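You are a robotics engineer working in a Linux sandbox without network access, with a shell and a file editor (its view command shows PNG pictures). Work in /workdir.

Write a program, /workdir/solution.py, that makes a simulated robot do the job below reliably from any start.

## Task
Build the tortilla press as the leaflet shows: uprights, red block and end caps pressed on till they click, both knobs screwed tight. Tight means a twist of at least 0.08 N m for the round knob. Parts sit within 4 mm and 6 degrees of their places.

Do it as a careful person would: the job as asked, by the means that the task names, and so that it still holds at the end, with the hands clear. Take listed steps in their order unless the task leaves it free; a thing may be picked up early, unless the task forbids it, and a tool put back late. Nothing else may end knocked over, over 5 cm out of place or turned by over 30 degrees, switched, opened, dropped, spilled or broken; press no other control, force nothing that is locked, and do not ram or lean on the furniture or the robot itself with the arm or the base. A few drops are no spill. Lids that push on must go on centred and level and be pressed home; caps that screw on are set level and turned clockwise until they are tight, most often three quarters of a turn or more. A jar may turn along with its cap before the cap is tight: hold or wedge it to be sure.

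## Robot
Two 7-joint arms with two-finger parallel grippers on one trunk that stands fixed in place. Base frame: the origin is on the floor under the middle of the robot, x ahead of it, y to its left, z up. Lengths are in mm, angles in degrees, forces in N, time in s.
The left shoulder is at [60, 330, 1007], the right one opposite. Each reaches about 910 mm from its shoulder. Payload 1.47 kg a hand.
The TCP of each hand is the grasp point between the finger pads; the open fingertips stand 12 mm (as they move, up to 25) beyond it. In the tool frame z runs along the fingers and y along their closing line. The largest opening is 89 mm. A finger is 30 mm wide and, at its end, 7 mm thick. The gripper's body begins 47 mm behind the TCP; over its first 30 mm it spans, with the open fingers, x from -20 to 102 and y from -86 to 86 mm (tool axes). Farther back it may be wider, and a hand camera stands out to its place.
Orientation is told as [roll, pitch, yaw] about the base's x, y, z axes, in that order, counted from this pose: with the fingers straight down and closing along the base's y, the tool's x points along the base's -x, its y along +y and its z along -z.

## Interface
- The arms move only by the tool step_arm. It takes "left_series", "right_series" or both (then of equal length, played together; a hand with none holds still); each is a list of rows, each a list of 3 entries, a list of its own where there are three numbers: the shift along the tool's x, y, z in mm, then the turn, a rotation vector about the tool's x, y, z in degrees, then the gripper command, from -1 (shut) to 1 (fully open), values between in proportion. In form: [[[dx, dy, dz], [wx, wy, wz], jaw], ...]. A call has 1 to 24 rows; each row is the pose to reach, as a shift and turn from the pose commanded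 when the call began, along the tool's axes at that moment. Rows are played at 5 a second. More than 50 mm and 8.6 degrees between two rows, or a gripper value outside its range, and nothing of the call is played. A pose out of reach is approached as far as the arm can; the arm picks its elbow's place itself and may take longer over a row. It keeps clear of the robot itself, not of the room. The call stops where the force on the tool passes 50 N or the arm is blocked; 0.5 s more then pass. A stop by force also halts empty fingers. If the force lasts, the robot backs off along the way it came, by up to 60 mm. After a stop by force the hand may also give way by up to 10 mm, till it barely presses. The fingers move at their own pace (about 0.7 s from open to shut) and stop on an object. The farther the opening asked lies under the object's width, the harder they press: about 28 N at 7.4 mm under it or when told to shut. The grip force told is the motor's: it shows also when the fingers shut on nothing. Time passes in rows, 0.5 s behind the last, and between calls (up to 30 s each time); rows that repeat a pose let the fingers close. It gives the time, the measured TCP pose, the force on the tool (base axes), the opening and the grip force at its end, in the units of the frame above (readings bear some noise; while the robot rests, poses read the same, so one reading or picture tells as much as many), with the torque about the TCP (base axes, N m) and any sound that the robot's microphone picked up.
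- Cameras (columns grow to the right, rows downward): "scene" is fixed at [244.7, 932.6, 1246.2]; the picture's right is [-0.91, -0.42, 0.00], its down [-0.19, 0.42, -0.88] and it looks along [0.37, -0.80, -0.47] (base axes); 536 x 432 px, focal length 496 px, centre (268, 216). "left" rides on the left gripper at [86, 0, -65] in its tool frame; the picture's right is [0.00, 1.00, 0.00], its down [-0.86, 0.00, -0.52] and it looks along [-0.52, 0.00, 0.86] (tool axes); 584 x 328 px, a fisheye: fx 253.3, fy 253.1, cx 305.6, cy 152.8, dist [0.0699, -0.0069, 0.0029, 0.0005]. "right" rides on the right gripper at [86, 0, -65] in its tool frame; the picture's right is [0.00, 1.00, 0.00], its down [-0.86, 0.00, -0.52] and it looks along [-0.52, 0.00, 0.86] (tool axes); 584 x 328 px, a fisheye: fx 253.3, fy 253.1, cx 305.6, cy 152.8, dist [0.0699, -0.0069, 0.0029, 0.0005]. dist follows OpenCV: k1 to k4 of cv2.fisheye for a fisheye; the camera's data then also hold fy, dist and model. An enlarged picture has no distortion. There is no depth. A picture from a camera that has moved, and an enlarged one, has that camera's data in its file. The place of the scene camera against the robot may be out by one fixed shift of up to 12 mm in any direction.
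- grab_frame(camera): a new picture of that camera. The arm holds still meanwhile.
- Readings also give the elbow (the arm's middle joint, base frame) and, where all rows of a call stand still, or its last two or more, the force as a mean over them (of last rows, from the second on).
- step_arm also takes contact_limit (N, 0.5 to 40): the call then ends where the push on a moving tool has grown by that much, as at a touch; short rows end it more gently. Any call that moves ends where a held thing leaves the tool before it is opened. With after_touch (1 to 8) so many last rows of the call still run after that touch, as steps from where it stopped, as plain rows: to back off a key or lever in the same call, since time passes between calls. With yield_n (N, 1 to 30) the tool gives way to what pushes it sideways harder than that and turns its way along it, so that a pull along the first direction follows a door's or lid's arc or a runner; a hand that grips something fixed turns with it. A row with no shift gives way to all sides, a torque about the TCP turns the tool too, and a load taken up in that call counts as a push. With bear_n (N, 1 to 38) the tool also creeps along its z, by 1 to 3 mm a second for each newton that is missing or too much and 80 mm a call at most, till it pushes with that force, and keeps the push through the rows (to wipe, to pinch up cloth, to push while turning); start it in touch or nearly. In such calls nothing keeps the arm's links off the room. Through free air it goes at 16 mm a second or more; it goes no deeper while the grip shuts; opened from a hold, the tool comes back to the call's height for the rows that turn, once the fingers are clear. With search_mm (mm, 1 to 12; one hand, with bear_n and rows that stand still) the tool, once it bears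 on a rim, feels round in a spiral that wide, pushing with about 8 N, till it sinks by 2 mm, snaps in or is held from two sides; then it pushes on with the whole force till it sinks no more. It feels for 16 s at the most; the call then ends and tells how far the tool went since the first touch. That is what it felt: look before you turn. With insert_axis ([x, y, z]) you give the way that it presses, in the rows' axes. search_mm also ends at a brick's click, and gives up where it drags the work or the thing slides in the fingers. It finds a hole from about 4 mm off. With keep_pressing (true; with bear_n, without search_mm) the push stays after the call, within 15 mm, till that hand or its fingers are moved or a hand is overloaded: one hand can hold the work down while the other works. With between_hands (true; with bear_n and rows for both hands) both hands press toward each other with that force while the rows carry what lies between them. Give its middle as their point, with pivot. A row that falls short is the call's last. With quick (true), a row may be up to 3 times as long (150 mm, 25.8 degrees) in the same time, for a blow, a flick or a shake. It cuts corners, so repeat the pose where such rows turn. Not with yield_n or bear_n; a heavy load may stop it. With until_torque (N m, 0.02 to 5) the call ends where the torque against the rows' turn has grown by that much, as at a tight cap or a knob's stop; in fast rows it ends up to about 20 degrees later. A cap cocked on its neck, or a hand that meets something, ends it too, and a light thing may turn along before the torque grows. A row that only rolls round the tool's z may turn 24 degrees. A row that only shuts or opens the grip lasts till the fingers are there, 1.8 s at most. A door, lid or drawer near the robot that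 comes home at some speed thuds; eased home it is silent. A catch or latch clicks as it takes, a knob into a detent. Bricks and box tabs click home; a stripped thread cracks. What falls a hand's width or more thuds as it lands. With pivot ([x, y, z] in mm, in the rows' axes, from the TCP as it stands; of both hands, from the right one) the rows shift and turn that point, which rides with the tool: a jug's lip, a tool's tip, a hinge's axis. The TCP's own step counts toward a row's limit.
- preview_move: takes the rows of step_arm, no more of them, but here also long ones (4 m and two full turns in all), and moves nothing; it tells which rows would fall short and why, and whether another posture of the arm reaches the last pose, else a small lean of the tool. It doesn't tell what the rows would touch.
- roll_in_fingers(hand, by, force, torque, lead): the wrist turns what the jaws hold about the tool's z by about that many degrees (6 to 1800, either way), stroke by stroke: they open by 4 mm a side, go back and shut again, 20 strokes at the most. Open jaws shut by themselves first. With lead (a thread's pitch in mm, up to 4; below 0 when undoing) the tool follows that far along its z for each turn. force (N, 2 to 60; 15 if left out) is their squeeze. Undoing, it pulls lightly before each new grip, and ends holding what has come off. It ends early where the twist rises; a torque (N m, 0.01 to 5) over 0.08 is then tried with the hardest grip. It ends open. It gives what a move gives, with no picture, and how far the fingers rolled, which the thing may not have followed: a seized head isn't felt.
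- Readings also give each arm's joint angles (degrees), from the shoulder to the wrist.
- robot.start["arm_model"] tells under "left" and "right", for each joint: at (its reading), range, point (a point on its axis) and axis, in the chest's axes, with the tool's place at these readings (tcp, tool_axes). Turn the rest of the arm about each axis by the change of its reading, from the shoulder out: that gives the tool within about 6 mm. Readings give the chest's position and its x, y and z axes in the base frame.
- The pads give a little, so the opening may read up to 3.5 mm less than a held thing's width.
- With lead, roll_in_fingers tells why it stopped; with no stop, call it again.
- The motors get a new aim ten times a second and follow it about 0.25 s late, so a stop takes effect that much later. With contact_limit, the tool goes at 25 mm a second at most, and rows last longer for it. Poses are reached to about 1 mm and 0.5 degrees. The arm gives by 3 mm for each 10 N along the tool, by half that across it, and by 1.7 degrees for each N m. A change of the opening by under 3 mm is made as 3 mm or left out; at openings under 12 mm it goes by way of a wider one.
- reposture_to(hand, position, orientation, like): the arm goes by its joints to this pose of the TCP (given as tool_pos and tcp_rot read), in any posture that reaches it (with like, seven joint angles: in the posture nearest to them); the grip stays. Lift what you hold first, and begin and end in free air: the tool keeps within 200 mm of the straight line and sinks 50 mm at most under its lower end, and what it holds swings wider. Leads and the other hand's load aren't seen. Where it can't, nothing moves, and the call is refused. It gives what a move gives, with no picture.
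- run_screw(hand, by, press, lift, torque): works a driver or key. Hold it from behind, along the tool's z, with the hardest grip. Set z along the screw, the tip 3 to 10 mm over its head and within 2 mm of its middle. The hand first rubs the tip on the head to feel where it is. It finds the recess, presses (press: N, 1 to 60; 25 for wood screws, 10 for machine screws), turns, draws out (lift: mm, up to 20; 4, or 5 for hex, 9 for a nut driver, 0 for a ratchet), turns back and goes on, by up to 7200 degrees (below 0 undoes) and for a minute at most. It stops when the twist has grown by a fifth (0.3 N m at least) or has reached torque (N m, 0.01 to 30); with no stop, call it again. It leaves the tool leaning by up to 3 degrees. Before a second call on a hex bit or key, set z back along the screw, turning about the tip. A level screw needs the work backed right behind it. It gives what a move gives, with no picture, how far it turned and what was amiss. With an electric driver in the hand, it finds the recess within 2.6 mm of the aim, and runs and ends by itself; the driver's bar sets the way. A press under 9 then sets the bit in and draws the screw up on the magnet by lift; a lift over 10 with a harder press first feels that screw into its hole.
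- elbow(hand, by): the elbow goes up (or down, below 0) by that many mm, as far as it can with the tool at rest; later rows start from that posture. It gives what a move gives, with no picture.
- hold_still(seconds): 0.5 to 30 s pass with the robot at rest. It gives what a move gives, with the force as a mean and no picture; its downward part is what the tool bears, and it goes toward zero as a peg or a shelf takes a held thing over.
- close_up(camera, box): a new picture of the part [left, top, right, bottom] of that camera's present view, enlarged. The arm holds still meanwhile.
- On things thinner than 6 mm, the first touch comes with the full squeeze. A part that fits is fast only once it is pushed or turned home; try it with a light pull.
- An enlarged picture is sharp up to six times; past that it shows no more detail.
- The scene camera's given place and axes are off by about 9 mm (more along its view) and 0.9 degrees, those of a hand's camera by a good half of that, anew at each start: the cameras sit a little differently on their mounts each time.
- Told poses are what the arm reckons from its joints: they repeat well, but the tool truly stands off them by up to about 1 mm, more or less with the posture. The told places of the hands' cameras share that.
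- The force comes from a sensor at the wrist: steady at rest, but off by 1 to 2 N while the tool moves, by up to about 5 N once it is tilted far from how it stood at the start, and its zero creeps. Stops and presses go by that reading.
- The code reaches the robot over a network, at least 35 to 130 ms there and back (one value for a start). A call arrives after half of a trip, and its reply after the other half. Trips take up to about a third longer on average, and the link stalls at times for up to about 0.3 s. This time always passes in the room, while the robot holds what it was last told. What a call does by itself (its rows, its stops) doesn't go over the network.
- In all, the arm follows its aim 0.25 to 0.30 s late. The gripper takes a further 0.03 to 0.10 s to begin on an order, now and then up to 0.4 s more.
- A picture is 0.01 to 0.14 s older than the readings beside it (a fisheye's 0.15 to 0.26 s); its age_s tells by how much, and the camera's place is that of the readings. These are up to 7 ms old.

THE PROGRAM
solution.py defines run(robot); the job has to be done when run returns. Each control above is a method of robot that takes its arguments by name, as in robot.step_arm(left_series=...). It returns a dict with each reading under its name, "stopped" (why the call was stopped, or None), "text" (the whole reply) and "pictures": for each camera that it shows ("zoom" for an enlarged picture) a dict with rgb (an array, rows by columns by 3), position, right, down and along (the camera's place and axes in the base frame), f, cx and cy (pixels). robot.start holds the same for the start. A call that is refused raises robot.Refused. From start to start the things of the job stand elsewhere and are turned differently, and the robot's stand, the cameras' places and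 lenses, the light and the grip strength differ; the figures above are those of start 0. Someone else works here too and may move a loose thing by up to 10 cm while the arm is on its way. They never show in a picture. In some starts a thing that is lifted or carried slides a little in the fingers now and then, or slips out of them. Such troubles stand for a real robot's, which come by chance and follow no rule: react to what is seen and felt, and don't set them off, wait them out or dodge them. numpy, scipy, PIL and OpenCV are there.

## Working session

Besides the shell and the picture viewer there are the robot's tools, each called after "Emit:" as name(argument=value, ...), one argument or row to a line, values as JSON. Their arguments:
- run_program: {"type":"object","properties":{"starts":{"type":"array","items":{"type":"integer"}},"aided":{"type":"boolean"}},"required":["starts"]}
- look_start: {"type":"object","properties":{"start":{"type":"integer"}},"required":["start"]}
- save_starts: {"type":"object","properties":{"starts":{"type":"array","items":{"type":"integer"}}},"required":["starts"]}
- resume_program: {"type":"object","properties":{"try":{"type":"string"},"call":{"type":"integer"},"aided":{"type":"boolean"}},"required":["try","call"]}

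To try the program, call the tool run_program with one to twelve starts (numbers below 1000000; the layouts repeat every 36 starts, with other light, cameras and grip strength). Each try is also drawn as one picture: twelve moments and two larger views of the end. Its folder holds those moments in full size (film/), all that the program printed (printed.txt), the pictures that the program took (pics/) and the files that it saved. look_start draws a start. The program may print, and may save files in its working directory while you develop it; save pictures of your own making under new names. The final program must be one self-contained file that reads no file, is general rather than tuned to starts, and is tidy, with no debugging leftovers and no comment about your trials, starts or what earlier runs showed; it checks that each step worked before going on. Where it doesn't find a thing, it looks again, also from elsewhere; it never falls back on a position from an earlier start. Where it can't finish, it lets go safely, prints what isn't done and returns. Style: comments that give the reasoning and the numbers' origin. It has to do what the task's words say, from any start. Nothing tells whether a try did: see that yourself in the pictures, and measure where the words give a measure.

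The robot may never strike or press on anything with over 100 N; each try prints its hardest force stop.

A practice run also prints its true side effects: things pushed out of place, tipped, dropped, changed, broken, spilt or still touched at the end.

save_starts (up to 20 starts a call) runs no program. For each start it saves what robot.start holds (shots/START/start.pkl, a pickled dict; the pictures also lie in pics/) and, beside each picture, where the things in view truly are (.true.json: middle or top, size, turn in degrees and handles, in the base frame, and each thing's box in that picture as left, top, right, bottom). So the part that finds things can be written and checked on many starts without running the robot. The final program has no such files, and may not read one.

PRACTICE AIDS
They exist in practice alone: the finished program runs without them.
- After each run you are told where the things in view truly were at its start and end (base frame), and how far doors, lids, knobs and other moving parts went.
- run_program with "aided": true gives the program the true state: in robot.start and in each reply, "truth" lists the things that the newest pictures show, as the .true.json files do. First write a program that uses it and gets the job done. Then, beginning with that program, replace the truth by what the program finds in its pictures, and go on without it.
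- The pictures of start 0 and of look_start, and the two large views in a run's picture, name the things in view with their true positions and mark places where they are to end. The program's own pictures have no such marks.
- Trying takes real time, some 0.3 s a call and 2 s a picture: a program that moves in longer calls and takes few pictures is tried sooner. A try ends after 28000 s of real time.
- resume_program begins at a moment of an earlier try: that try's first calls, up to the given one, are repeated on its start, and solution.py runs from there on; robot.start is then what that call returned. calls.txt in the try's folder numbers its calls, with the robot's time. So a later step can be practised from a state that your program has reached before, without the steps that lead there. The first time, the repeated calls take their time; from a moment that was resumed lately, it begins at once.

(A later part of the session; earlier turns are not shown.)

```bash
cd /workdir; sed -n 1,345p src/i_hands.py
```

```text
# ----------------------------------------------------------------------------
# Looking about
# ----------------------------------------------------------------------------
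class Eyes:
    """Looks for things with the hands' cameras, and keeps the bench up to date."""

    def __init__(self, link, bench):
        self.link, self.bench, self.arms = link, bench, link.arms
        self.centre = None      # where the base was found; the kit is laid out round it
        # Of the present step: from where it has been watched, how often it has failed, and the clicks before it.
        self.watched, self.failures, self.clicks = [], 0, 0
        self.shoved = False     # whether the press may have moved since it was last measured

    @property
    def free(self):
        return [arm for arm in self.arms if not arm.held and not arm.busy]

    def go(self, arm, T, then=None):
        """Travels to T, with the other hand out of the way unless it is at work."""
        other = arm.other
        near = min(np.linalg.norm((other.pose - P)[:2, 3]) for P in (T, arm.pose, (T + arm.pose) / 2))
        if near < 420 and not other.busy:
            try:
                park(self.bench, other)
            except Trouble:     # this hand may be what is in its way
                park(self.bench, arm)
                park(self.bench, other)
        travel(self.bench, arm, T, then)

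    def viewpoint(self, arm, point, distance, bearing=None, slant=25):
        """A tool pose from which the camera sees a point from that far, slant degrees off the vertical,
        and if it can, from the given bearing; else from farther and lower. Returns its cost too."""
        best = (np.inf, None)
        for farther in (0, 60, 130, 210):
            options = []
            for twist, tilt in itertools.product(range(0, 360, 15), (-30, -15, 0, 15, 30)):
                # The camera sees from 5 to 42 degrees off the fingers' line, with the picture's middle at 31.
                R, wanted = turn(Z, twist) @ turn(Y, -tilt) @ DOWN, max(slant, min(slant + farther / 8, 55))
                slope = np.clip(wanted, tilt + 5, tilt + 42)
                eye = point + (distance + farther) * turn(Z, twist) @ turn(Y, -slope) @ Z
                cost = abs(slope - wanted) / 8 + ((slope - tilt - 25) / 20) ** 2
                cost += gap(pose(rotation=R), arm.pose)[1] / 180
                if bearing is not None:
                    cost += (wrap(twist + 180 - bearing) / 30) ** 2
                options.append((cost + farther / 20, pose(eye - R @ CAMERA_MOUNT[:3, 3], R)))
            tools = np.array([T for _, T in options])
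            costs = vec(*(cost for cost, _ in options)) + arm_cost(arm, tools)
            costs[self.bench.hand_room(arm, tools, FULL_OPENING) < 15] = np.inf
            best = min(best, (costs.min(), tools[costs.argmin()]), key=lambda option: option[0])
            if best[0] < 5 + farther / 20:
                break
        return best

    def look_from(self, arm, point, radius, distance, bearing=None, slant=25):
        cost, T = self.viewpoint(arm, point, distance, bearing, slant)
        if not np.isfinite(cost):
            raise Trouble(f"the {arm.side} camera cannot get a view")
        arm.asked_opening = FULL_OPENING
        self.go(arm, T)
        return arm.look(point, radius)

    def look_at(self, point, radius, distance, bearing=None, slant=25):
        """The same, with the free hand that is better placed."""
        def cost(arm):
            return self.viewpoint(arm, point, distance, bearing, slant)[0] + gap(arm.pose, pose(point))[0] / 250

        return self.look_from(min(self.free, key=cost), point, radius, distance, bearing, slant)

    def find_base(self):
        """Looks from where the hands stand, and if need be from other places at that height."""
        for shift in ((0, 0), (60, -120), (-40, 240), (100, -120)):
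            results = []
            for arm in self.arms:
                if any(shift):
                    arm.move(arm.within_reach(shifted(arm.pose, (shift[0], arm.sign * shift[1], 0))))
                results.append(base_in(arm.look(apply(arm.pose @ CAMERA_MOUNT, 300 * Z), 270)))
            quality, T = best_of(results)
            if quality > 0.55:
                base = Thing(BASE, pose(T[:3, 3], turn(Z, heading(T[:3, 0]))))
                base.seat, self.centre, self.bench.table = np.eye(4), T[:3, 3], T[2, 3] - BASE_HEIGHT
                self.bench.things.append(base)
                return
        raise Trouble("the base is nowhere to be seen")

    def calibrate(self, arm):
        """Finds how the camera truly sits on the hand, from views of the base with the hand turned and tilted.
        Returns the base's pose."""
        bench, middle = self.bench, self.bench.press[:3, 3]
        toward = heading(arm.shoulder - middle)
        views, near = [], []
        for distance, bearing, slant in ((320, 50, 20), (270, 70, 60), (300, 140, 25), (320, 215, 0)):
            views.append(self.look_from(arm, middle, 175, distance, toward + arm.sign * bearing, slant))
            if bearing < 90:    # facing away from the robot, the black fingers have something light behind them
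                near.append(arm.look(arm.pose[:3, 3], 68))
                near[-1].hands = []
        score, T, error = mount_from(views, near, bench.press)
        arm.mount_error = arm.mount_error @ error
        log("calibrate", arm.side, pp(T), score, np.round(difference(arm.mount_error, np.eye(4)), 2).tolist())  # DEBUG
        if score < 0.5:
            raise Trouble(f"the {arm.side} camera's pictures of the base do not agree")
        bench.press = T
        white = np.median([sample(view.blurred(3), view.project(T[None, None, :3, 3]))[0, 0] for view in views], 0)
        arm.white = white / white.mean()
        return T

    def scan(self, spots, slant=0):
        """A chart from pictures of these spots on the table, 480 mm wide each."""
        spots = np.array([(x, y, self.bench.table + 10) for x, y in spots])
        views = [self.look_at(spot, 240, 340, 0 if slant == 0 else 180, slant) for spot in spots]
        return Chart(views, spots.min(0) - 240, spots.max(0) + (330, 240, 0), self.bench.table + 20)

    def survey(self):
        """Finds the kit and what else stands about. The parts lie up to 530 mm to either side of the base."""
        ring = ((-70, 220), (-70, 440), (130, 440), (130, 220))
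        chart = self.scan([self.centre[:2] + (x, side * y) for side in (1, -1) for x, y in ring])
        find_furniture(self.bench, chart)
        for shape, count in KIT.items():
            search(self.bench, chart, shape, count, self.bench.table + vec(0, 5, 10))
        find_clutter(self.bench, chart)
        overlay("survey a", chart.views[:4], [(t.shape, t.T) for t in self.bench.things])  # DEBUG
        overlay("survey b", chart.views[4:], [(t.shape, t.T) for t in self.bench.things])  # DEBUG

    def floors(self, shape, near):
        """The heights that a part may lie on there: table, board, half on each, base, plate, and a seat close by."""
        on_press = np.linalg.norm(near[:2] - self.bench.press[:2, 3]) < 300
        heights = list(self.bench.table + vec(0, 5, 10, BASE_HEIGHT, BASE_HEIGHT + 14)[:5 if on_press else 3])
        for seat in SEATS[shape]:
            corners = apply(self.bench.press @ seat, shape.corners)
            if np.linalg.norm(corners.mean(0)[:2] - near[:2]) < shape.radius + 30:
                heights.append(corners[:, 2].min())
        return heights

    def inspect(self, thing):
        """Looks at a thing from near by, from as many sides as it takes to be sure how it lies."""
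        shape, views, quality = thing.shape, [], 0
        middle, reach = thing.middle, shape.radius + 30
        # What has left the fingers in the air has fallen, but near its seat it may hang on.
        if all(gap(self.bench.press @ seat, thing.T)[0] > reach for seat in SEATS[shape]):
            middle[2] = min(middle[2], self.bench.table + 60)
        for bearing in (215, 140, 285, 70, 0):
            views.append(self.look_at(middle, reach, 130 + 0.9 * shape.radius, bearing, 38))
            if len(views) < 2:
                continue
            chart = Chart(views, middle - reach, middle + reach, middle[2])
            results = [settle(self.bench, thing, thing.T, views)]
            results += candidates(self.bench, chart, thing, 1, self.floors(shape, middle))
            quality, T = best_of(results)
            # Only its hole tells one end of an upright or a cap from the other.
            spots = np.concatenate([shape.seen_spots(apply(inv(T), view.camera[:3, 3])) for view in views])
            told = shape not in (CHEEK, POST, CAP) or COLOURS.index("hole") in spots[:, 3]
            if (quality > SURE and told) or (quality < LIKELY and len(views) > 2):
                break
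        log("inspect", shape.name, len(views), quality, pp(T), gap(T, thing.T))  # DEBUG
        overlay("inspect " + shape.name, views, [(shape, T)], 0.5)  # DEBUG
        if quality > LIKELY + 0.05:
            thing.T, thing.sure = T, True

    def hunt(self, shape, near):
        """Searches for a missing part round a place, then all over the table from other places than before."""
        areas = [[near[:2] + (x, y) for x, y in ((-40, 70), (60, -70))]] if near is not None else []
        areas += [[self.centre[:2] + (x, y) for y in ys for x in (-110, 110)]
                  for ys in ((-110, 110), (330, 560), (-330, -560))]
        count = len(self.bench.every(shape))
        for slant, spots in itertools.product((0, 25), areas):
            with contextlib.suppress(Trouble):  # the first area may be out of the cameras' reach
                floors = self.floors(shape, np.mean(spots, 0))
                search(self.bench, self.scan(spots, slant), shape, KIT[shape] - count, floors)
            if len(self.bench.every(shape)) > count:
                return
        self.bench.phantoms.clear()
        raise Trouble(f"a {shape.name} is nowhere to be seen")

    def make_sure(self, shape):
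        """Sees to it that all loose parts of a shape are known, and how they lie."""
        bench = self.bench
        for _ in range(8):
            doubtful = [thing for thing in bench.loose(shape) if not thing.sure]
            if doubtful:
                self.inspect(doubtful[0])
                if not doubtful[0].sure:
                    bench.dismiss(doubtful[0])
                    self.hunt(shape, doubtful[0].middle)
            elif len(bench.every(shape)) < KIT[shape]:
                self.hunt(shape, None)
            else:
                return
        raise Trouble(f"a {shape.name} cannot be made out")

    def group(self, things, spread):
        """Mounted things as one body, in the press frame."""
        level = pose(self.bench.press[:3, 3], turn(Z, heading(self.bench.press[:3, 0])))
        members = [(thing.shape, thing.seat) for thing in things]
        return Body(members, level, spread, self.bench.screens(things, level[:3, 3]))

    def fit_press(self, views):
        """Measures where the press stands, as this camera sees it from here. Tells whether it was seen.
        A fit has a reach of about 5 mm, so a poor one is begun anew from places round about."""
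        tries = []
        for x, y in sorted(itertools.product((0, -8, 8), repeat=2), key=np.linalg.norm):
            frame = self.group(self.bench.frame, (3, 3, 1.5, 0.2, 0.2, 1.5))
            frame.T = frame.start = frame.T @ pose((x, y, 0))
            fit_all([frame], views, (6, 3, 1.5))
            tries.append((frame.score, frame.T))
            if frame.score > 0.6:
                break
        score, T = best_of(tries)
        log("  press", difference(T, self.bench.press), score, len(tries))  # DEBUG
        if score > 0.42:
            self.bench.press = T
        return score > 0.42

    def find_press(self):
        """Searches for the press round its last place, in case it has been moved."""
        bench = self.bench
        yaw, members = heading(bench.press[:3, 0]), [(thing.shape, thing.seat) for thing in bench.mounted]
        for slant, aside in ((0, 60), (25, 130)):
            chart = self.scan([bench.press[:2, 3] + (0, y) for y in (aside, -aside)], slant)
            guesses = chart.guesses(BASE, Z, [bench.table], 4, (yaw - 60, yaw + 60), members)
            fits = [fit(members, T, chart.views, (5, 5, 1, 0.2, 0.2, 3), (8, 4, 2))
                    for _, T in guesses + [(0, bench.press)]]
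            score, T = best_of(fits)
            log("find press", score, difference(T, bench.press), [g[0] for g in guesses], [f[0] for f in fits])  # DEBUG
            overlay("find press", chart.views, [(s, T @ p) for s, p in members])  # DEBUG
            if score > 0.45:
                bench.press = T
                return
        raise Trouble("the base is nowhere to be seen")


# ----------------------------------------------------------------------------
# Picking up, putting down and pressing
# ----------------------------------------------------------------------------
GIVE, SIDE_GIVE = 0.4, 0.15     # mm by which an arm gives for each N, along a push and across it
ROLL_OPENING = 39.0     # between two strokes on a knob
KNOB_HOLD = 23.5        # the fingertips' height over a knob's foot; its head reaches from 19 to 32 mm


class Hands(Eyes):
    def grasp(self, plan):
        arm, thing = plan.arm, plan.thing
        back = pose((0, 0, -APPROACH))
        size = thing.shape.radius + 20
        # Two looks on the way in, a good 30 degrees apart, fix its place to some tenths of a mm.
        ready = thing.T @ plan.tool @ back
        arm.asked_opening = FULL_OPENING
        aside = [arm.within_reach(shifted(ready @ pose((x, 0, -20)), 65 * Z)) for x in (-60, -30, 0)]
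        room = np.minimum(self.bench.hand_room(arm, np.array(aside), FULL_OPENING), 20)
        self.go(arm, aside[np.argmax(room)], thing.T @ plan.tool)
        views = [arm.look(thing.middle, size)]
        arm.asked_opening = plan.opening
        travel(self.bench, arm, ready)
        views.append(arm.look(thing.middle, size))
        quality, T = judge(self.bench, thing, thing.T, views, (3, 3, 2, 3, 3, 3), (5, 2.5, 1.5))
        # Highlights on rounded edges feign a tilt of some degrees, so lying flat is given the benefit of the doubt.
        up = max(thing.shape.rests, key=lambda up: T[2, :3] @ up)
        if angle(T[:3, :3] @ up, Z) < 9:
            level = pose(np.r_[T[:2, 3], thing.T[2, 3]], aligning(T[:3, :3] @ up, Z) @ T[:3, :3])
            flat = judge(self.bench, thing, level, views, (2, 2, 0.3, 0.1, 0.1, 2), (4, 2.5, 1.5))
            log("  flat", flat[0], quality, difference(T, flat[1]))  # DEBUG
            quality, T = flat if flat[0] > quality - 0.04 else (quality, T)
        log("  pick fit", quality, difference(T, thing.T))  # DEBUG
        overlay("pick " + thing.shape.name, views, [(thing.shape, T)], 0.6)  # DEBUG
        if quality < LIKELY or gap(T, thing.T)[0] > 6:
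            raise Trouble(f"the {thing.shape.name} is not where it was")
        thing.T = T
        tool = T @ plan.tool
        arm.follow(line_poses(arm.pose, tool @ pose((0, 0, -14)), 12))
        if arm.move(tool, 3, contact_limit=7):
            log("  touched at", difference(arm.pose, tool), arm.force)  # DEBUG
            if gap(arm.pose, tool)[0] > 4:
                arm.move(tool @ back)
                raise Trouble(f"the fingers met something on the way to the {thing.shape.name}")
            arm.shift(1.5 * Z)
        there = arm.pose
        arm.grip(0)
        log("  grip", arm.opening, plan.width, difference(there, tool))  # DEBUG
        if not -4.5 < arm.opening - plan.width < 2:
            arm.grip(plan.opening)
            arm.move(tool @ back)
            raise Trouble(f"the fingers did not close on the {thing.shape.name}")
        # The pads centre and square the part; along them it stays where it lay.
        miss = (inv(tool) @ there)[:3, 3] * (1, 0, 1)
        arm.held, arm.in_hand, arm.width = thing, shifted(plan.in_hand, -miss), arm.opening
        arm.taken_from = T

    def let_go(self, arm):
        thing, arm.held = arm.held, None
        thing.sure = False
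        arm.grip(arm.width + RELEASE_PLAY + 1.5)
        arm.move(arm.pose @ pose((0, 0, -APPROACH)), 12)
        return thing

    def best_twin(self, arm, goal):
        """Of the poses in which the held part looks the same at its goal, the one that suits the hand."""
        twins = np.array(arm.held.shape.twins)
        slack = Goal(goal.T, goal.way_in, goal.lean_limit + 15, goal.watch)
        costs = slack.costs(self.bench, arm, arm.held, (twins @ inv(arm.in_hand))[None], [arm.width])[0]
        tools = goal.T @ twins @ inv(arm.in_hand)
        turning = [gap(T, arm.pose)[1] / 200 for T in tools]
        return twins[np.argmin(np.minimum(costs, 50 + np.minimum(arm_cost(arm, tools), 50)) + turning)]

    def put_down(self, arm, goal):
        T = goal.T @ self.best_twin(arm, goal)
        tool = T @ inv(arm.in_hand)
        self.go(arm, shifted(tool, 25 * Z), tool)
        if not arm.move(shifted(tool, 4 * Z), 2, contact_limit=3):
            arm.move(shifted(tool, -4 * Z), 0.7, contact_limit=2.5)
        log("  put down", difference(arm.pose, tool), arm.force)  # DEBUG
        self.let_go(arm).T = T

    def lay_aside(self, arm):
        """Puts the held part down on a free spot, whichever way up suits the hand. Large parts,
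        and those that have to be taken just as they lay on their board, go back where they came from."""
        bench, shape = self.bench, arm.held.shape
        from_press = engaged(shape, inv(bench.press) @ arm.taken_from)
        if shape in (PLATE, LEVER, LONG_PIN, SHORT_PIN, CAP) and not from_press:
            return self.put_down(arm, Goal(arm.taken_from))
        tools = (np.array(shape.twins) @ inv(arm.in_hand))[None]
        places = [Goal(place.T, lean_limit=LEAN_LIMIT + 10) for place in stopovers(bench, arm.held)]
        self.put_down(arm, min(places, key=lambda place: place.costs(bench, arm, arm.held, tools, [arm.width]).min()))

    def shove(self, arm, thing, tool, shift, T):
        """Pushes a thing along with shut fingertips. It weighs under 1 N, so 4 N mean that something is in the way."""
        arm.asked_opening, thing.sure = 0, False
        log("push", thing.shape.name, pp(tool), shift, pp(thing.T), pp(T))  # DEBUG
        self.go(arm, shifted(tool, 25 * Z), shifted(tool, shift))
        if not arm.move(tool, 3, contact_limit=4) and not arm.shift(shift, 4, contact_limit=4):
            thing.T = T
        log("  pushed", difference(arm.pose, shifted(tool, shift)))  # DEBUG
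        arm.follow([shifted(arm.pose, up * Z - 4 * unit(shift)) for up in (2, 15, 40)])

    def take(self, shape, goal):
        """Gets a part of this shape into a hand, so that it can go to the goal. Returns the arm."""
        shun = []
        for tries in range(12):
            self.make_sure(shape)
            things = self.bench.loose(shape)
            # One that has been left askew at the goal would be knocked off by its twin.
            things = [thing for thing in things if gap(thing.T, goal.T)[0] < 2 * shape.radius + 15] or things
            plan = plan_move(self.bench, self.arms, things, goal, shun)
            plan = force_end_grip(self, plan, shape, things, goal)  # DEBUG
            # Where a push does not bring a part into reach, or nearly, a skewed grip has the first try.
            outlook, push = (np.inf, None) if plan or tries > 8 else plan_push(self.bench, self.arms, things)
```

```bash
cd /workdir; sed -n 346,690p src/i_hands.py
```

```text
            if plan is None and outlook > 103:
                plan = plan_move(self.bench, self.arms, things, goal, shun, skews=SKEWS)
            if plan is None and push:
                self.shove(*push)
                continue
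            if plan is None:
                for thing in things:
                    self.bench.dismiss(thing)
                raise Trouble(f"no hand can take the {shape.name}")
            log("plan", shape.name, plan.arm.side, plan.cost, pp(plan.thing.T @ plan.tool), plan.opening, plan.goal is goal or pp(plan.goal.T))  # DEBUG
            try:
                self.grasp(plan)
                plan.arm.follow([shifted(plan.arm.pose, up * Z) for up in (6, 12, 24, 45)])
                if plan.goal is goal:
                    return plan.arm
                self.put_down(plan.arm, plan.goal)
            except Trouble as trouble:
                log("TROUBLE", trouble)  # DEBUG
                if plan.arm.held:
                    raise
                shun.append(plan.thing.T @ plan.tool)
            plan.thing.sure = False
        raise Trouble(f"the {shape.name} cannot be taken as needed")

    def held_body(self, arm, slide=(0, 0, 0)):
        """The held part as a body. It can slide along the pads and turn on them: x, z and the angle."""
        pads = pose((0, 0, tip_reach(arm.width) - 8))
        T = arm.pose @ pads @ pose((slide[0], 0, slide[1]), turn(Y, slide[2]))
        return Body([(arm.held.shape, inv(pads) @ arm.in_hand)], T, (2, 0.5, 2, 0.6, 3, 0.6),
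                    self.bench.screens([arm.held], T[:3, 3]), T[:3, :3])

    def watch(self, arm, hosts, tool, spot, radius):
        """Takes the other hand to where its camera best adds to what this hand's own will see of the held part
        and the hosts, with the tool at a pose. Sides that have been tried for this seat count less.
        Tells whether there was such a place."""
        bodies = [self.held_body(arm), self.group(hosts, (1, 1, 1, 1, 1, 1))]
        bodies[0].T = tool @ inv(arm.pose) @ bodies[0].T
        bodies[1].screens = self.bench.screens(hosts + [arm.held], spot) + [(arm.held.shape, tool @ arm.in_hand)]

        def knowledge(eye, whole):
            hand = (hand_shape(arm.width, whole), tool)
            return np.linalg.inv(sum(body.doubt(eye, hand, spot, radius) for body in bodies))

        own, options = np.eye(6) / 9 + knowledge(apply(tool, CAMERA_MOUNT[:3, 3]), False), []
        distance = 200 + radius
        for bearing, slant in itertools.product(range(0, 360, 20), (50, 68)):
            cost, T = self.viewpoint(arm.other, spot, distance, bearing, slant)
            if cost < 16:
                doubt = np.diag(np.linalg.inv(own + knowledge(apply(T, CAMERA_MOUNT[:3, 3]), True)))
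                error = np.sqrt(doubt[:3].sum() + 0.15 * doubt[3:].sum())
                tried = sum(np.linalg.norm(T[:3, 3] - place) < 110 for place in self.watched)
                options.append((error + 0.03 * cost + 0.3 * tried, T))
        arm.other.asked_opening = FULL_OPENING
        for cost, T in sorted(options, key=lambda option: option[0])[:8:2]:
            log("  watch", cost, pp(T), np.sqrt(np.diag(np.linalg.inv(own))))  # DEBUG
            self.watched.append(T[:3, 3])
            with contextlib.suppress(Trouble):
                self.go(arm.other, T)
                return True
        log("  no watch")  # DEBUG
        return False

    def compare(self, arm, hosts, spot, radius, gripped, watched):
        """Measures the held part and the hosts together, in pictures from both hands that show both, so that the
        errors of cameras and arms cancel. gripped: how the part sat at first. Returns the hosts' press frame."""
        bench, shape = self.bench, arm.held.shape
        aside, own = [arm.other.look(spot, radius)] if watched else [], [arm.look(spot, radius)]
        arm.in_hand = gripped
        tries = [self.held_body(arm, slide) for slide in itertools.product((0, -7, 7), (0, 7), (0, -12, 12))]
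        for body in tries:
            fit_all([body], aside or own, (6, 3, 1.5))
        slid, part = max(tries, key=lambda body: body.score), self.held_body(arm)
        log("  slid", tries[0].score, slid.score, difference(slid.T, part.T))  # DEBUG
        part.T = tries[0].T
        if slid.score > tries[0].score + 0.08:
            part.T = part.start = slid.T
        host = self.group(hosts, (1.2, 1.2, 1.2, 0.2, 0.2, 0.4) if hosts == bench.frame else (2, 2, 1.2, 0.5, 0.5, 2))
        fit_all([part, host], aside + own, (5, 2.5, 1.2), each_shaky(aside, 1.3))
        in_hand = inv(arm.pose) @ part.T @ part.members[0][1]
        log("  compare", difference(in_hand, gripped), part.score, "host", difference(host.T, host.start), host.score)  # DEBUG
        overlay("compare " + shape.name, aside + own, [(s, body.T @ p) for body in (part, host) for s, p in body.members])  # DEBUG
        if host.score < 0.35:
            raise Trouble("the press is not where it was")
        if part.score < 0.35:
            raise Trouble(f"the {shape.name} does not sit in the fingers as it should")
        arm.in_hand, arm.held.T = in_hand, arm.pose @ in_hand
        return host.T

    @contextlib.contextmanager
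    def watching(self, arm, hosts, tool, spot, radius):
        """Meanwhile the other hand's camera watches, if there is a place for it. Gives whether there is."""
        arm.busy = True
        try:
            yield self.watch(arm, hosts, tool, spot, radius)
        finally:    # the hand that came last leaves first
            park(self.bench, arm.other)
            arm.busy = False

    def line_up(self, arm, hosts, seat, way, lean_limit, tip, radius):
        """Brings the held part to the start of its way in. Returns the tool's pose for the part at its seat."""
        frame, gripped = self.bench.press, arm.in_hand
        seat = seat @ self.best_twin(arm, Goal(frame @ seat, frame[:3, :3] @ way, lean_limit, tip))
        spot = apply(frame, apply(seat, tip) - way + 4 * unit(way))

        def tool(back=0):
            return frame @ shifted(seat, -back * way) @ inv(arm.in_hand)

        # It is first checked from 45 mm higher, where neither a slide nor a moved press does harm.
        above = arm.within_reach(shifted(tool(1), 45 * Z))
        self.go(arm, above, tool())
        if arm.pinned and not self.failures:    # it could hardly make up for what the cameras will find
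            unwind(self.bench, arm, above)
            travel(self.bench, arm, above, tool())
        with self.watching(arm, hosts, tool(1), spot, radius) as watched:
            frame = self.compare(arm, hosts, spot + 25 * Z, radius + 25, gripped, watched)
            for _ in range(3):
                before = tool()
                travel(self.bench, arm, tool(1), tool())
                frame = self.compare(arm, hosts, spot, radius, gripped, watched)
                if max(gap(tool(), before)) < 2:
                    break
        return tool()

    def advance(self, arm, tool, way, stops, limit, jolt=0):
        """Goes toward a tool pose along a unit vector, halting so many mm short of it, till the push has grown by
        limit, or by jolt more while it moves. The arm is off by about 0.5 mm anew after each move,
        so only half of each error is put right. Returns how many mm are left."""
        idle = arm.force
        for short in stops:
            error = difference(arm.pose, tool)
            error[:3] -= (error[:3] @ way) * way
            # While the tool moves, the sensor is off by up to 2 N.
            stopped = arm.move(nudged(shifted(tool, -short * way), error / 2), 1.2, contact_limit=max(limit + jolt, 3))
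            log("   advance", short, inv(pose(rotation=self.bench.press[:3, :3]))[:3, :3] @ difference(arm.pose, tool)[:3], difference(arm.pose, tool)[3:], arm.force - idle, bool(stopped))  # DEBUG
            if stopped or (idle - arm.force) @ way > limit:
                break
            if np.linalg.norm(np.cross(arm.pose[:3, 3] - tool[:3, 3], way)) > 3:
                raise Trouble(f"the {arm.side} arm cannot keep to its line")
        return (tool[:3, 3] - arm.pose[:3, 3]) @ way

    def feel_in(self, arm, tool, way):
        """Gets the held part off the rim on which it has landed. A steady push mostly does it; else it feels round
        for the hole, which may drag the press by some mm. Returns how many mm are left."""
        start = arm.pose
        for search in ({}, {"search_mm": 3}):
            if (arm.pose - start)[:3, 3] @ way < 2.5:
                arm.stay(2, bear_n=9, insert_axis=(arm.pose[:3, :3].T @ way).tolist(), **search)
                log("   feel in", search, self.link.last["stopped"], difference(arm.pose, tool), arm.force)  # DEBUG
                self.shoved |= bool(search)
                arm.check_hold()
        return (tool[:3, 3] - arm.pose[:3, 3]) @ way

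    @contextlib.contextmanager
    def way_out(self, arm):
        """If what is done in here goes wrong, the hand goes back the way it came.
        A part that sticks is left where it is, or it would drag the press along."""
        start, idle = arm.pose, arm.force
        try:
            yield
        except Trouble:
            self.ease({arm: idle})
            back = unit((start - arm.pose)[:3, 3])
            for T in line_poses(arm.pose, start, 9):
                arm.move(T, 4)
                if arm.held and (idle - arm.force) @ back > 3 + 5 * back[2]:
                    self.ease({arm: idle})
                    self.let_go(arm)
                    break
            raise

    def step(self, hands, shifts):
        """Shifts the hands together. The second row lets the forces settle."""
        self.link.call("step_arm", **{hand.side + "_series": hand.rows([shifted(hand.pose, shift)] * 2)
                                      for hand, shift in zip(hands, shifts)})

    def ease(self, idle):
        """Takes the load off the hands; idle holds the force that each reads when free.
        Two hands have to ease off together, or the one would shove the press."""
        for _ in range(8):
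            forces = np.array([hand.force - free for hand, free in idle.items()])
            if np.linalg.norm(forces, axis=1).max() > 3:
                self.step(idle, 1.3 * SIDE_GIVE * forces)
                log("   ease", [hand.force - free for hand, free in idle.items()])  # DEBUG

    def press_down(self, top):
        """Presses with shut fingertips on a point of the press, given in its frame, till there is a click."""
        bench = self.bench
        tools = np.array([bench.press @ pose(top + tip_reach(0) * Z, hand_rotation(twist)) for twist in (0, 180)])
        costs = [np.minimum(arm_cost(arm, tools), 99) + [max(gap(T, arm.pose)) / 100 for T in tools]
                 for arm in self.arms]
        a, k = np.unravel_index(np.argmin(costs), (2, 2))
        arm, tool = self.arms[a], tools[k]
        arm.asked_opening = 0
        self.go(arm, shifted(tool, 30 * Z), tool)
        idle = {arm: arm.force}
        with self.way_out(arm):
            if self.advance(arm, tool, -Z, (14, -4), 4) < 20 and self.link.clicks == self.clicks:
                self.squeeze(-Z, idle)
        arm.shift(35 * Z)

    def pusher(self, arm, point, way):
        """Takes shut fingertips near a point, to push it along a level way. Returns the tool's pose at the touch."""
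        bench, tools, back = self.bench, [], pose((0, 0, -110))
        for twist, bearing, tilt in itertools.product(range(0, 360, 30), range(-75, 76, 15), (15, 25, 35, 45, 55)):
            R = hand_rotation(twist, tilt * np.cross(turn(Z, bearing) @ way, Z))
            ahead = R.T @ way
            # The tips are 30 x 14 mm. A corner of them touches, or the whole of an edge that lies square to the way.
            touch = np.r_[(15, 7) * np.tanh(6 * ahead[:2]), tip_reach(0)]
            depth = np.abs(ahead[:2]) @ (15, 7) - ahead[:2] @ touch[:2]
            tools.append(pose(point - R @ touch - depth * way, R))
        tools = np.array(tools)
        near = pose(-14 * way) @ tools
        apart = np.minimum(*(bench.hand_room(arm, stack, 0, bench.things) for stack in (tools, near @ back)))
        costs = arm_cost(arm, tools) + arm_cost(arm, near @ back) / 2 + 0.3 / np.maximum(tools[:, :3, 2] @ way, 0.01)
        costs += np.where((bench.hand_room(arm, near, 0) > 8) & (apart > 5), 50 / np.maximum(apart, 1), np.inf)
        arm.asked_opening = 0
        for k in np.argsort(costs)[:30:5]:
            log("  pusher", costs[k], pp(tools[k]), apart[k])  # DEBUG
            with contextlib.suppress(Trouble):
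                if np.isfinite(costs[k]):
                    # It comes along its fingers: straight above, the other arm's wrist may be in the way.
                    self.go(arm, near[k] @ back, tools[k])
                    travel(bench, arm, near[k])
                    return tools[k]
        raise Trouble(f"the {arm.side} hand cannot get there to push")

    @contextlib.contextmanager
    def backing(self, arm, point, way):
        """Meanwhile the other hand's fingertips hold a point of the press against this hand's push along a way.
        Gives the forces that the hands read when free."""
        other, arm.busy, self.shoved = arm.other, True, True
        tool = self.pusher(other, point, -way)
        idle = {arm: arm.force, other: other.force}
        try:
            self.advance(other, tool, -way, (7, -3), 2.5)
            yield idle
        finally:
            self.ease(idle)
            other.follow([shifted(other.pose, 14 * way) @ pose((0, 0, -back)) for back in (0, 40, 80)])
            arm.busy = False

    def squeeze(self, way, idle):
        """Pushes along a way in small steps till there is a click. idle: for the hand that pushes,
        and for one that holds against it, the force that it reads when free. Under load an arm strays aside,
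        which would cock the part and shove the press, so each step yields to the sideways force."""
        ways = np.array([way, -way][:len(idle)])
        for _ in range(26):
            forces = np.array([hand.force - free for hand, free in idle.items()])
            push, *holds = pushes = -(forces * ways).sum(1)
            log("   squeeze", forces, [hand.pose[:3, 3] for hand in idle], self.link.clicks - self.clicks)  # DEBUG
            if self.link.clicks > self.clicks or push > 40:      # push fits take up to about 35 N
                break
            # Holding with 2 N more keeps a pin's head on its upright.
            lengths = vec(1.5, *(np.clip(GIVE * (push + 2 - hold) + 1.5 * (push > 3), -2, 3) for hold in holds))
            self.step(idle, lengths[:, None] * ways + np.clip(SIDE_GIVE * (forces + pushes[:, None] * ways), -1.2, 1.2))
        self.ease(idle)

    def stroke(self, arm, knob, place):
        """The longest run of tool poses at a place, clockwise 3 degrees apart, in which the parted fingers have room.
        Between the lever and the post, the plate's knob leaves them about 40 degrees."""
        tools = np.array([pose(place, hand_rotation(twist)) for twist in range(720, 0, -3)])
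        free = (self.bench.hand_room(arm, tools, ROLL_OPENING + 2, [knob]) > 0) & (np.abs(arm.posture(tools)[1]) < 150)
        runs = [np.arange(k, k + np.argmin(np.r_[free[k:k + 57], False])) for k in range(120)]
        return tools[min(runs, key=lambda run: arm_cost(arm, tools[run]).max(initial=0) - len(run) / 4)]

    def screw(self, knob, floor, shift):
        """Screws a knob down to a floor, stroke by stroke, draws it aside by shift and tightens it once more.
        Its thread takes 6 turns of 1 mm. The twist is about twice the 0.08 N m that the task asks for."""
        def place():
            return np.r_[knob.T[:2, 3], floor + KNOB_HOLD + tip_reach(30)]

        strokes = {arm: self.stroke(arm, knob, place()) for arm in self.arms}
        arm = min(self.arms, key=lambda arm: arm_cost(arm, strokes[arm]).max(initial=0) - len(strokes[arm]) / 4)
        stroke = strokes[arm]
        log("  stroke", arm.side, len(stroke), [len(s) for s in strokes.values()])  # DEBUG
        if len(stroke) < 6:
            raise Trouble("there is no room to turn the knob")
        arm.asked_opening = ROLL_OPENING
        self.go(arm, shifted(stroke[0], 42 * Z), stroke[-1])
        views = [arm.look(knob.middle, 40)]
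        arm.move(shifted(stroke[0], 22 * Z))
        views.append(arm.look(knob.middle, 40))
        upright = pose(np.r_[knob.T[:2, 3], floor + 3])
        score, knob.T = fit(alone(KNOB), upright, views, (2, 2, 3, 0.3, 0.3, 0.1), (6, 3, 1.5))
        log("  knob", score, difference(knob.T, upright))  # DEBUG
        overlay("screw", views, [(KNOB, knob.T)], 0.6)  # DEBUG
        if score < 0.45:
            raise Trouble("the knob is not on its stud")
        stroke = pose(place() - stroke[0, :3, 3]) @ stroke
        height, by, rolled, stops = np.clip(knob.T[2, 3] - floor, 0, 6), 3 * (len(stroke) - 1), 0, 0
        try:
            while stops < 2:
                if rolled > 3400 or arm.move(shifted(stroke[0], max(height - rolled / 360, 0) * Z), 6, contact_limit=8):
                    raise Trouble("the knob does not get tight")
                if stops:
                    arm.grip(0)
                    self.nudge(arm, shifted(arm.pose, shift))
                    stroke, shift, arm.asked_opening = pose(shift) @ stroke, 0 * Z, ROLL_OPENING
                reply = self.link.call("roll_in_fingers", hand=arm.side, by=by, torque=0.15, lead=1)
                rolled += max(reply["fingers rolled"], 15)
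                stops = stops + 1 if "twist" in (reply["stopped"] or "") else 0
                log("   rolled", rolled, reply["stopped"], arm.force)  # DEBUG
        finally:
            arm.shift(45 * Z, 12)

    def nudge(self, arm, tool):
        """Makes a short move exactly; each try ends up to 0.7 mm off its aim."""
        for _ in range(4):
            if np.linalg.norm((arm.pose - tool)[:2, 3]) > 0.4:
                arm.move(tool, 1, contact_limit=12)
                log("   nudge", difference(arm.pose, tool), arm.force)  # DEBUG

    def measure(self, things, spot, radius, bearings):
        """Looks at the press from the given sides of it, and measures how it stands and how the things lie on it."""
        bench = self.bench
        for lost in (False, True):
            if lost:
                self.find_press()
            point, yaw = apply(bench.press, spot), heading(bench.press[:3, 0])
            views = [self.look_at(point, radius, 120 + radius, yaw + bearing, 30) for bearing in bearings]
            if self.fit_press(views):
                break
        bodies = [self.group(bench.frame, (1, 1, 1, 0.2, 0.2, 0.4))]
        for thing in things:    # each may have stayed, or swung about its hinge to anywhere within its play
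            hinge = pose(apply(thing.seat, HINGES[thing.shape]))
            yaws = [0, *(vec(-4, -2, 0, 2, 4) - heading(thing.seat[:3, 0]))]
            tries = [Body([(thing.shape, inv(hinge) @ thing.seat)], bench.press @ hinge @ pose(rotation=turn(Z, yaw)),
                          (2, 1.5, 0.7, 0.4, 0.5, 1.5), bench.screens([thing], thing.middle)) for yaw in yaws]
            fit_all(tries, views, (5, 2.5, 1.5))
            bodies.append(max(tries, key=lambda body: body.score))
        fit_all(bodies, views, (2.5, 1.2), each_shaky(views))
        overlay("measure", views, [(s, body.T @ p) for body in bodies for s, p in body.members])  # DEBUG
        for thing, body in zip(things, bodies[1:]):
            log("  measure", thing.shape.name, body.score, pp(inv(SEATS[thing.shape][0]) @ inv(bodies[0].T) @ body.T @ body.members[0][1]), bodies[0].score)  # DEBUG
            if body.score < 0.35:
                raise Trouble(f"the {thing.shape.name} is not where it was put")
            thing.seat = inv(bodies[0].T) @ body.T @ body.members[0][1]
        bench.press, self.shoved = bodies[0].T, False

    def recheck(self):
        if self.shoved:
            self.measure([], 0 * Z, 170, (-90,))
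```

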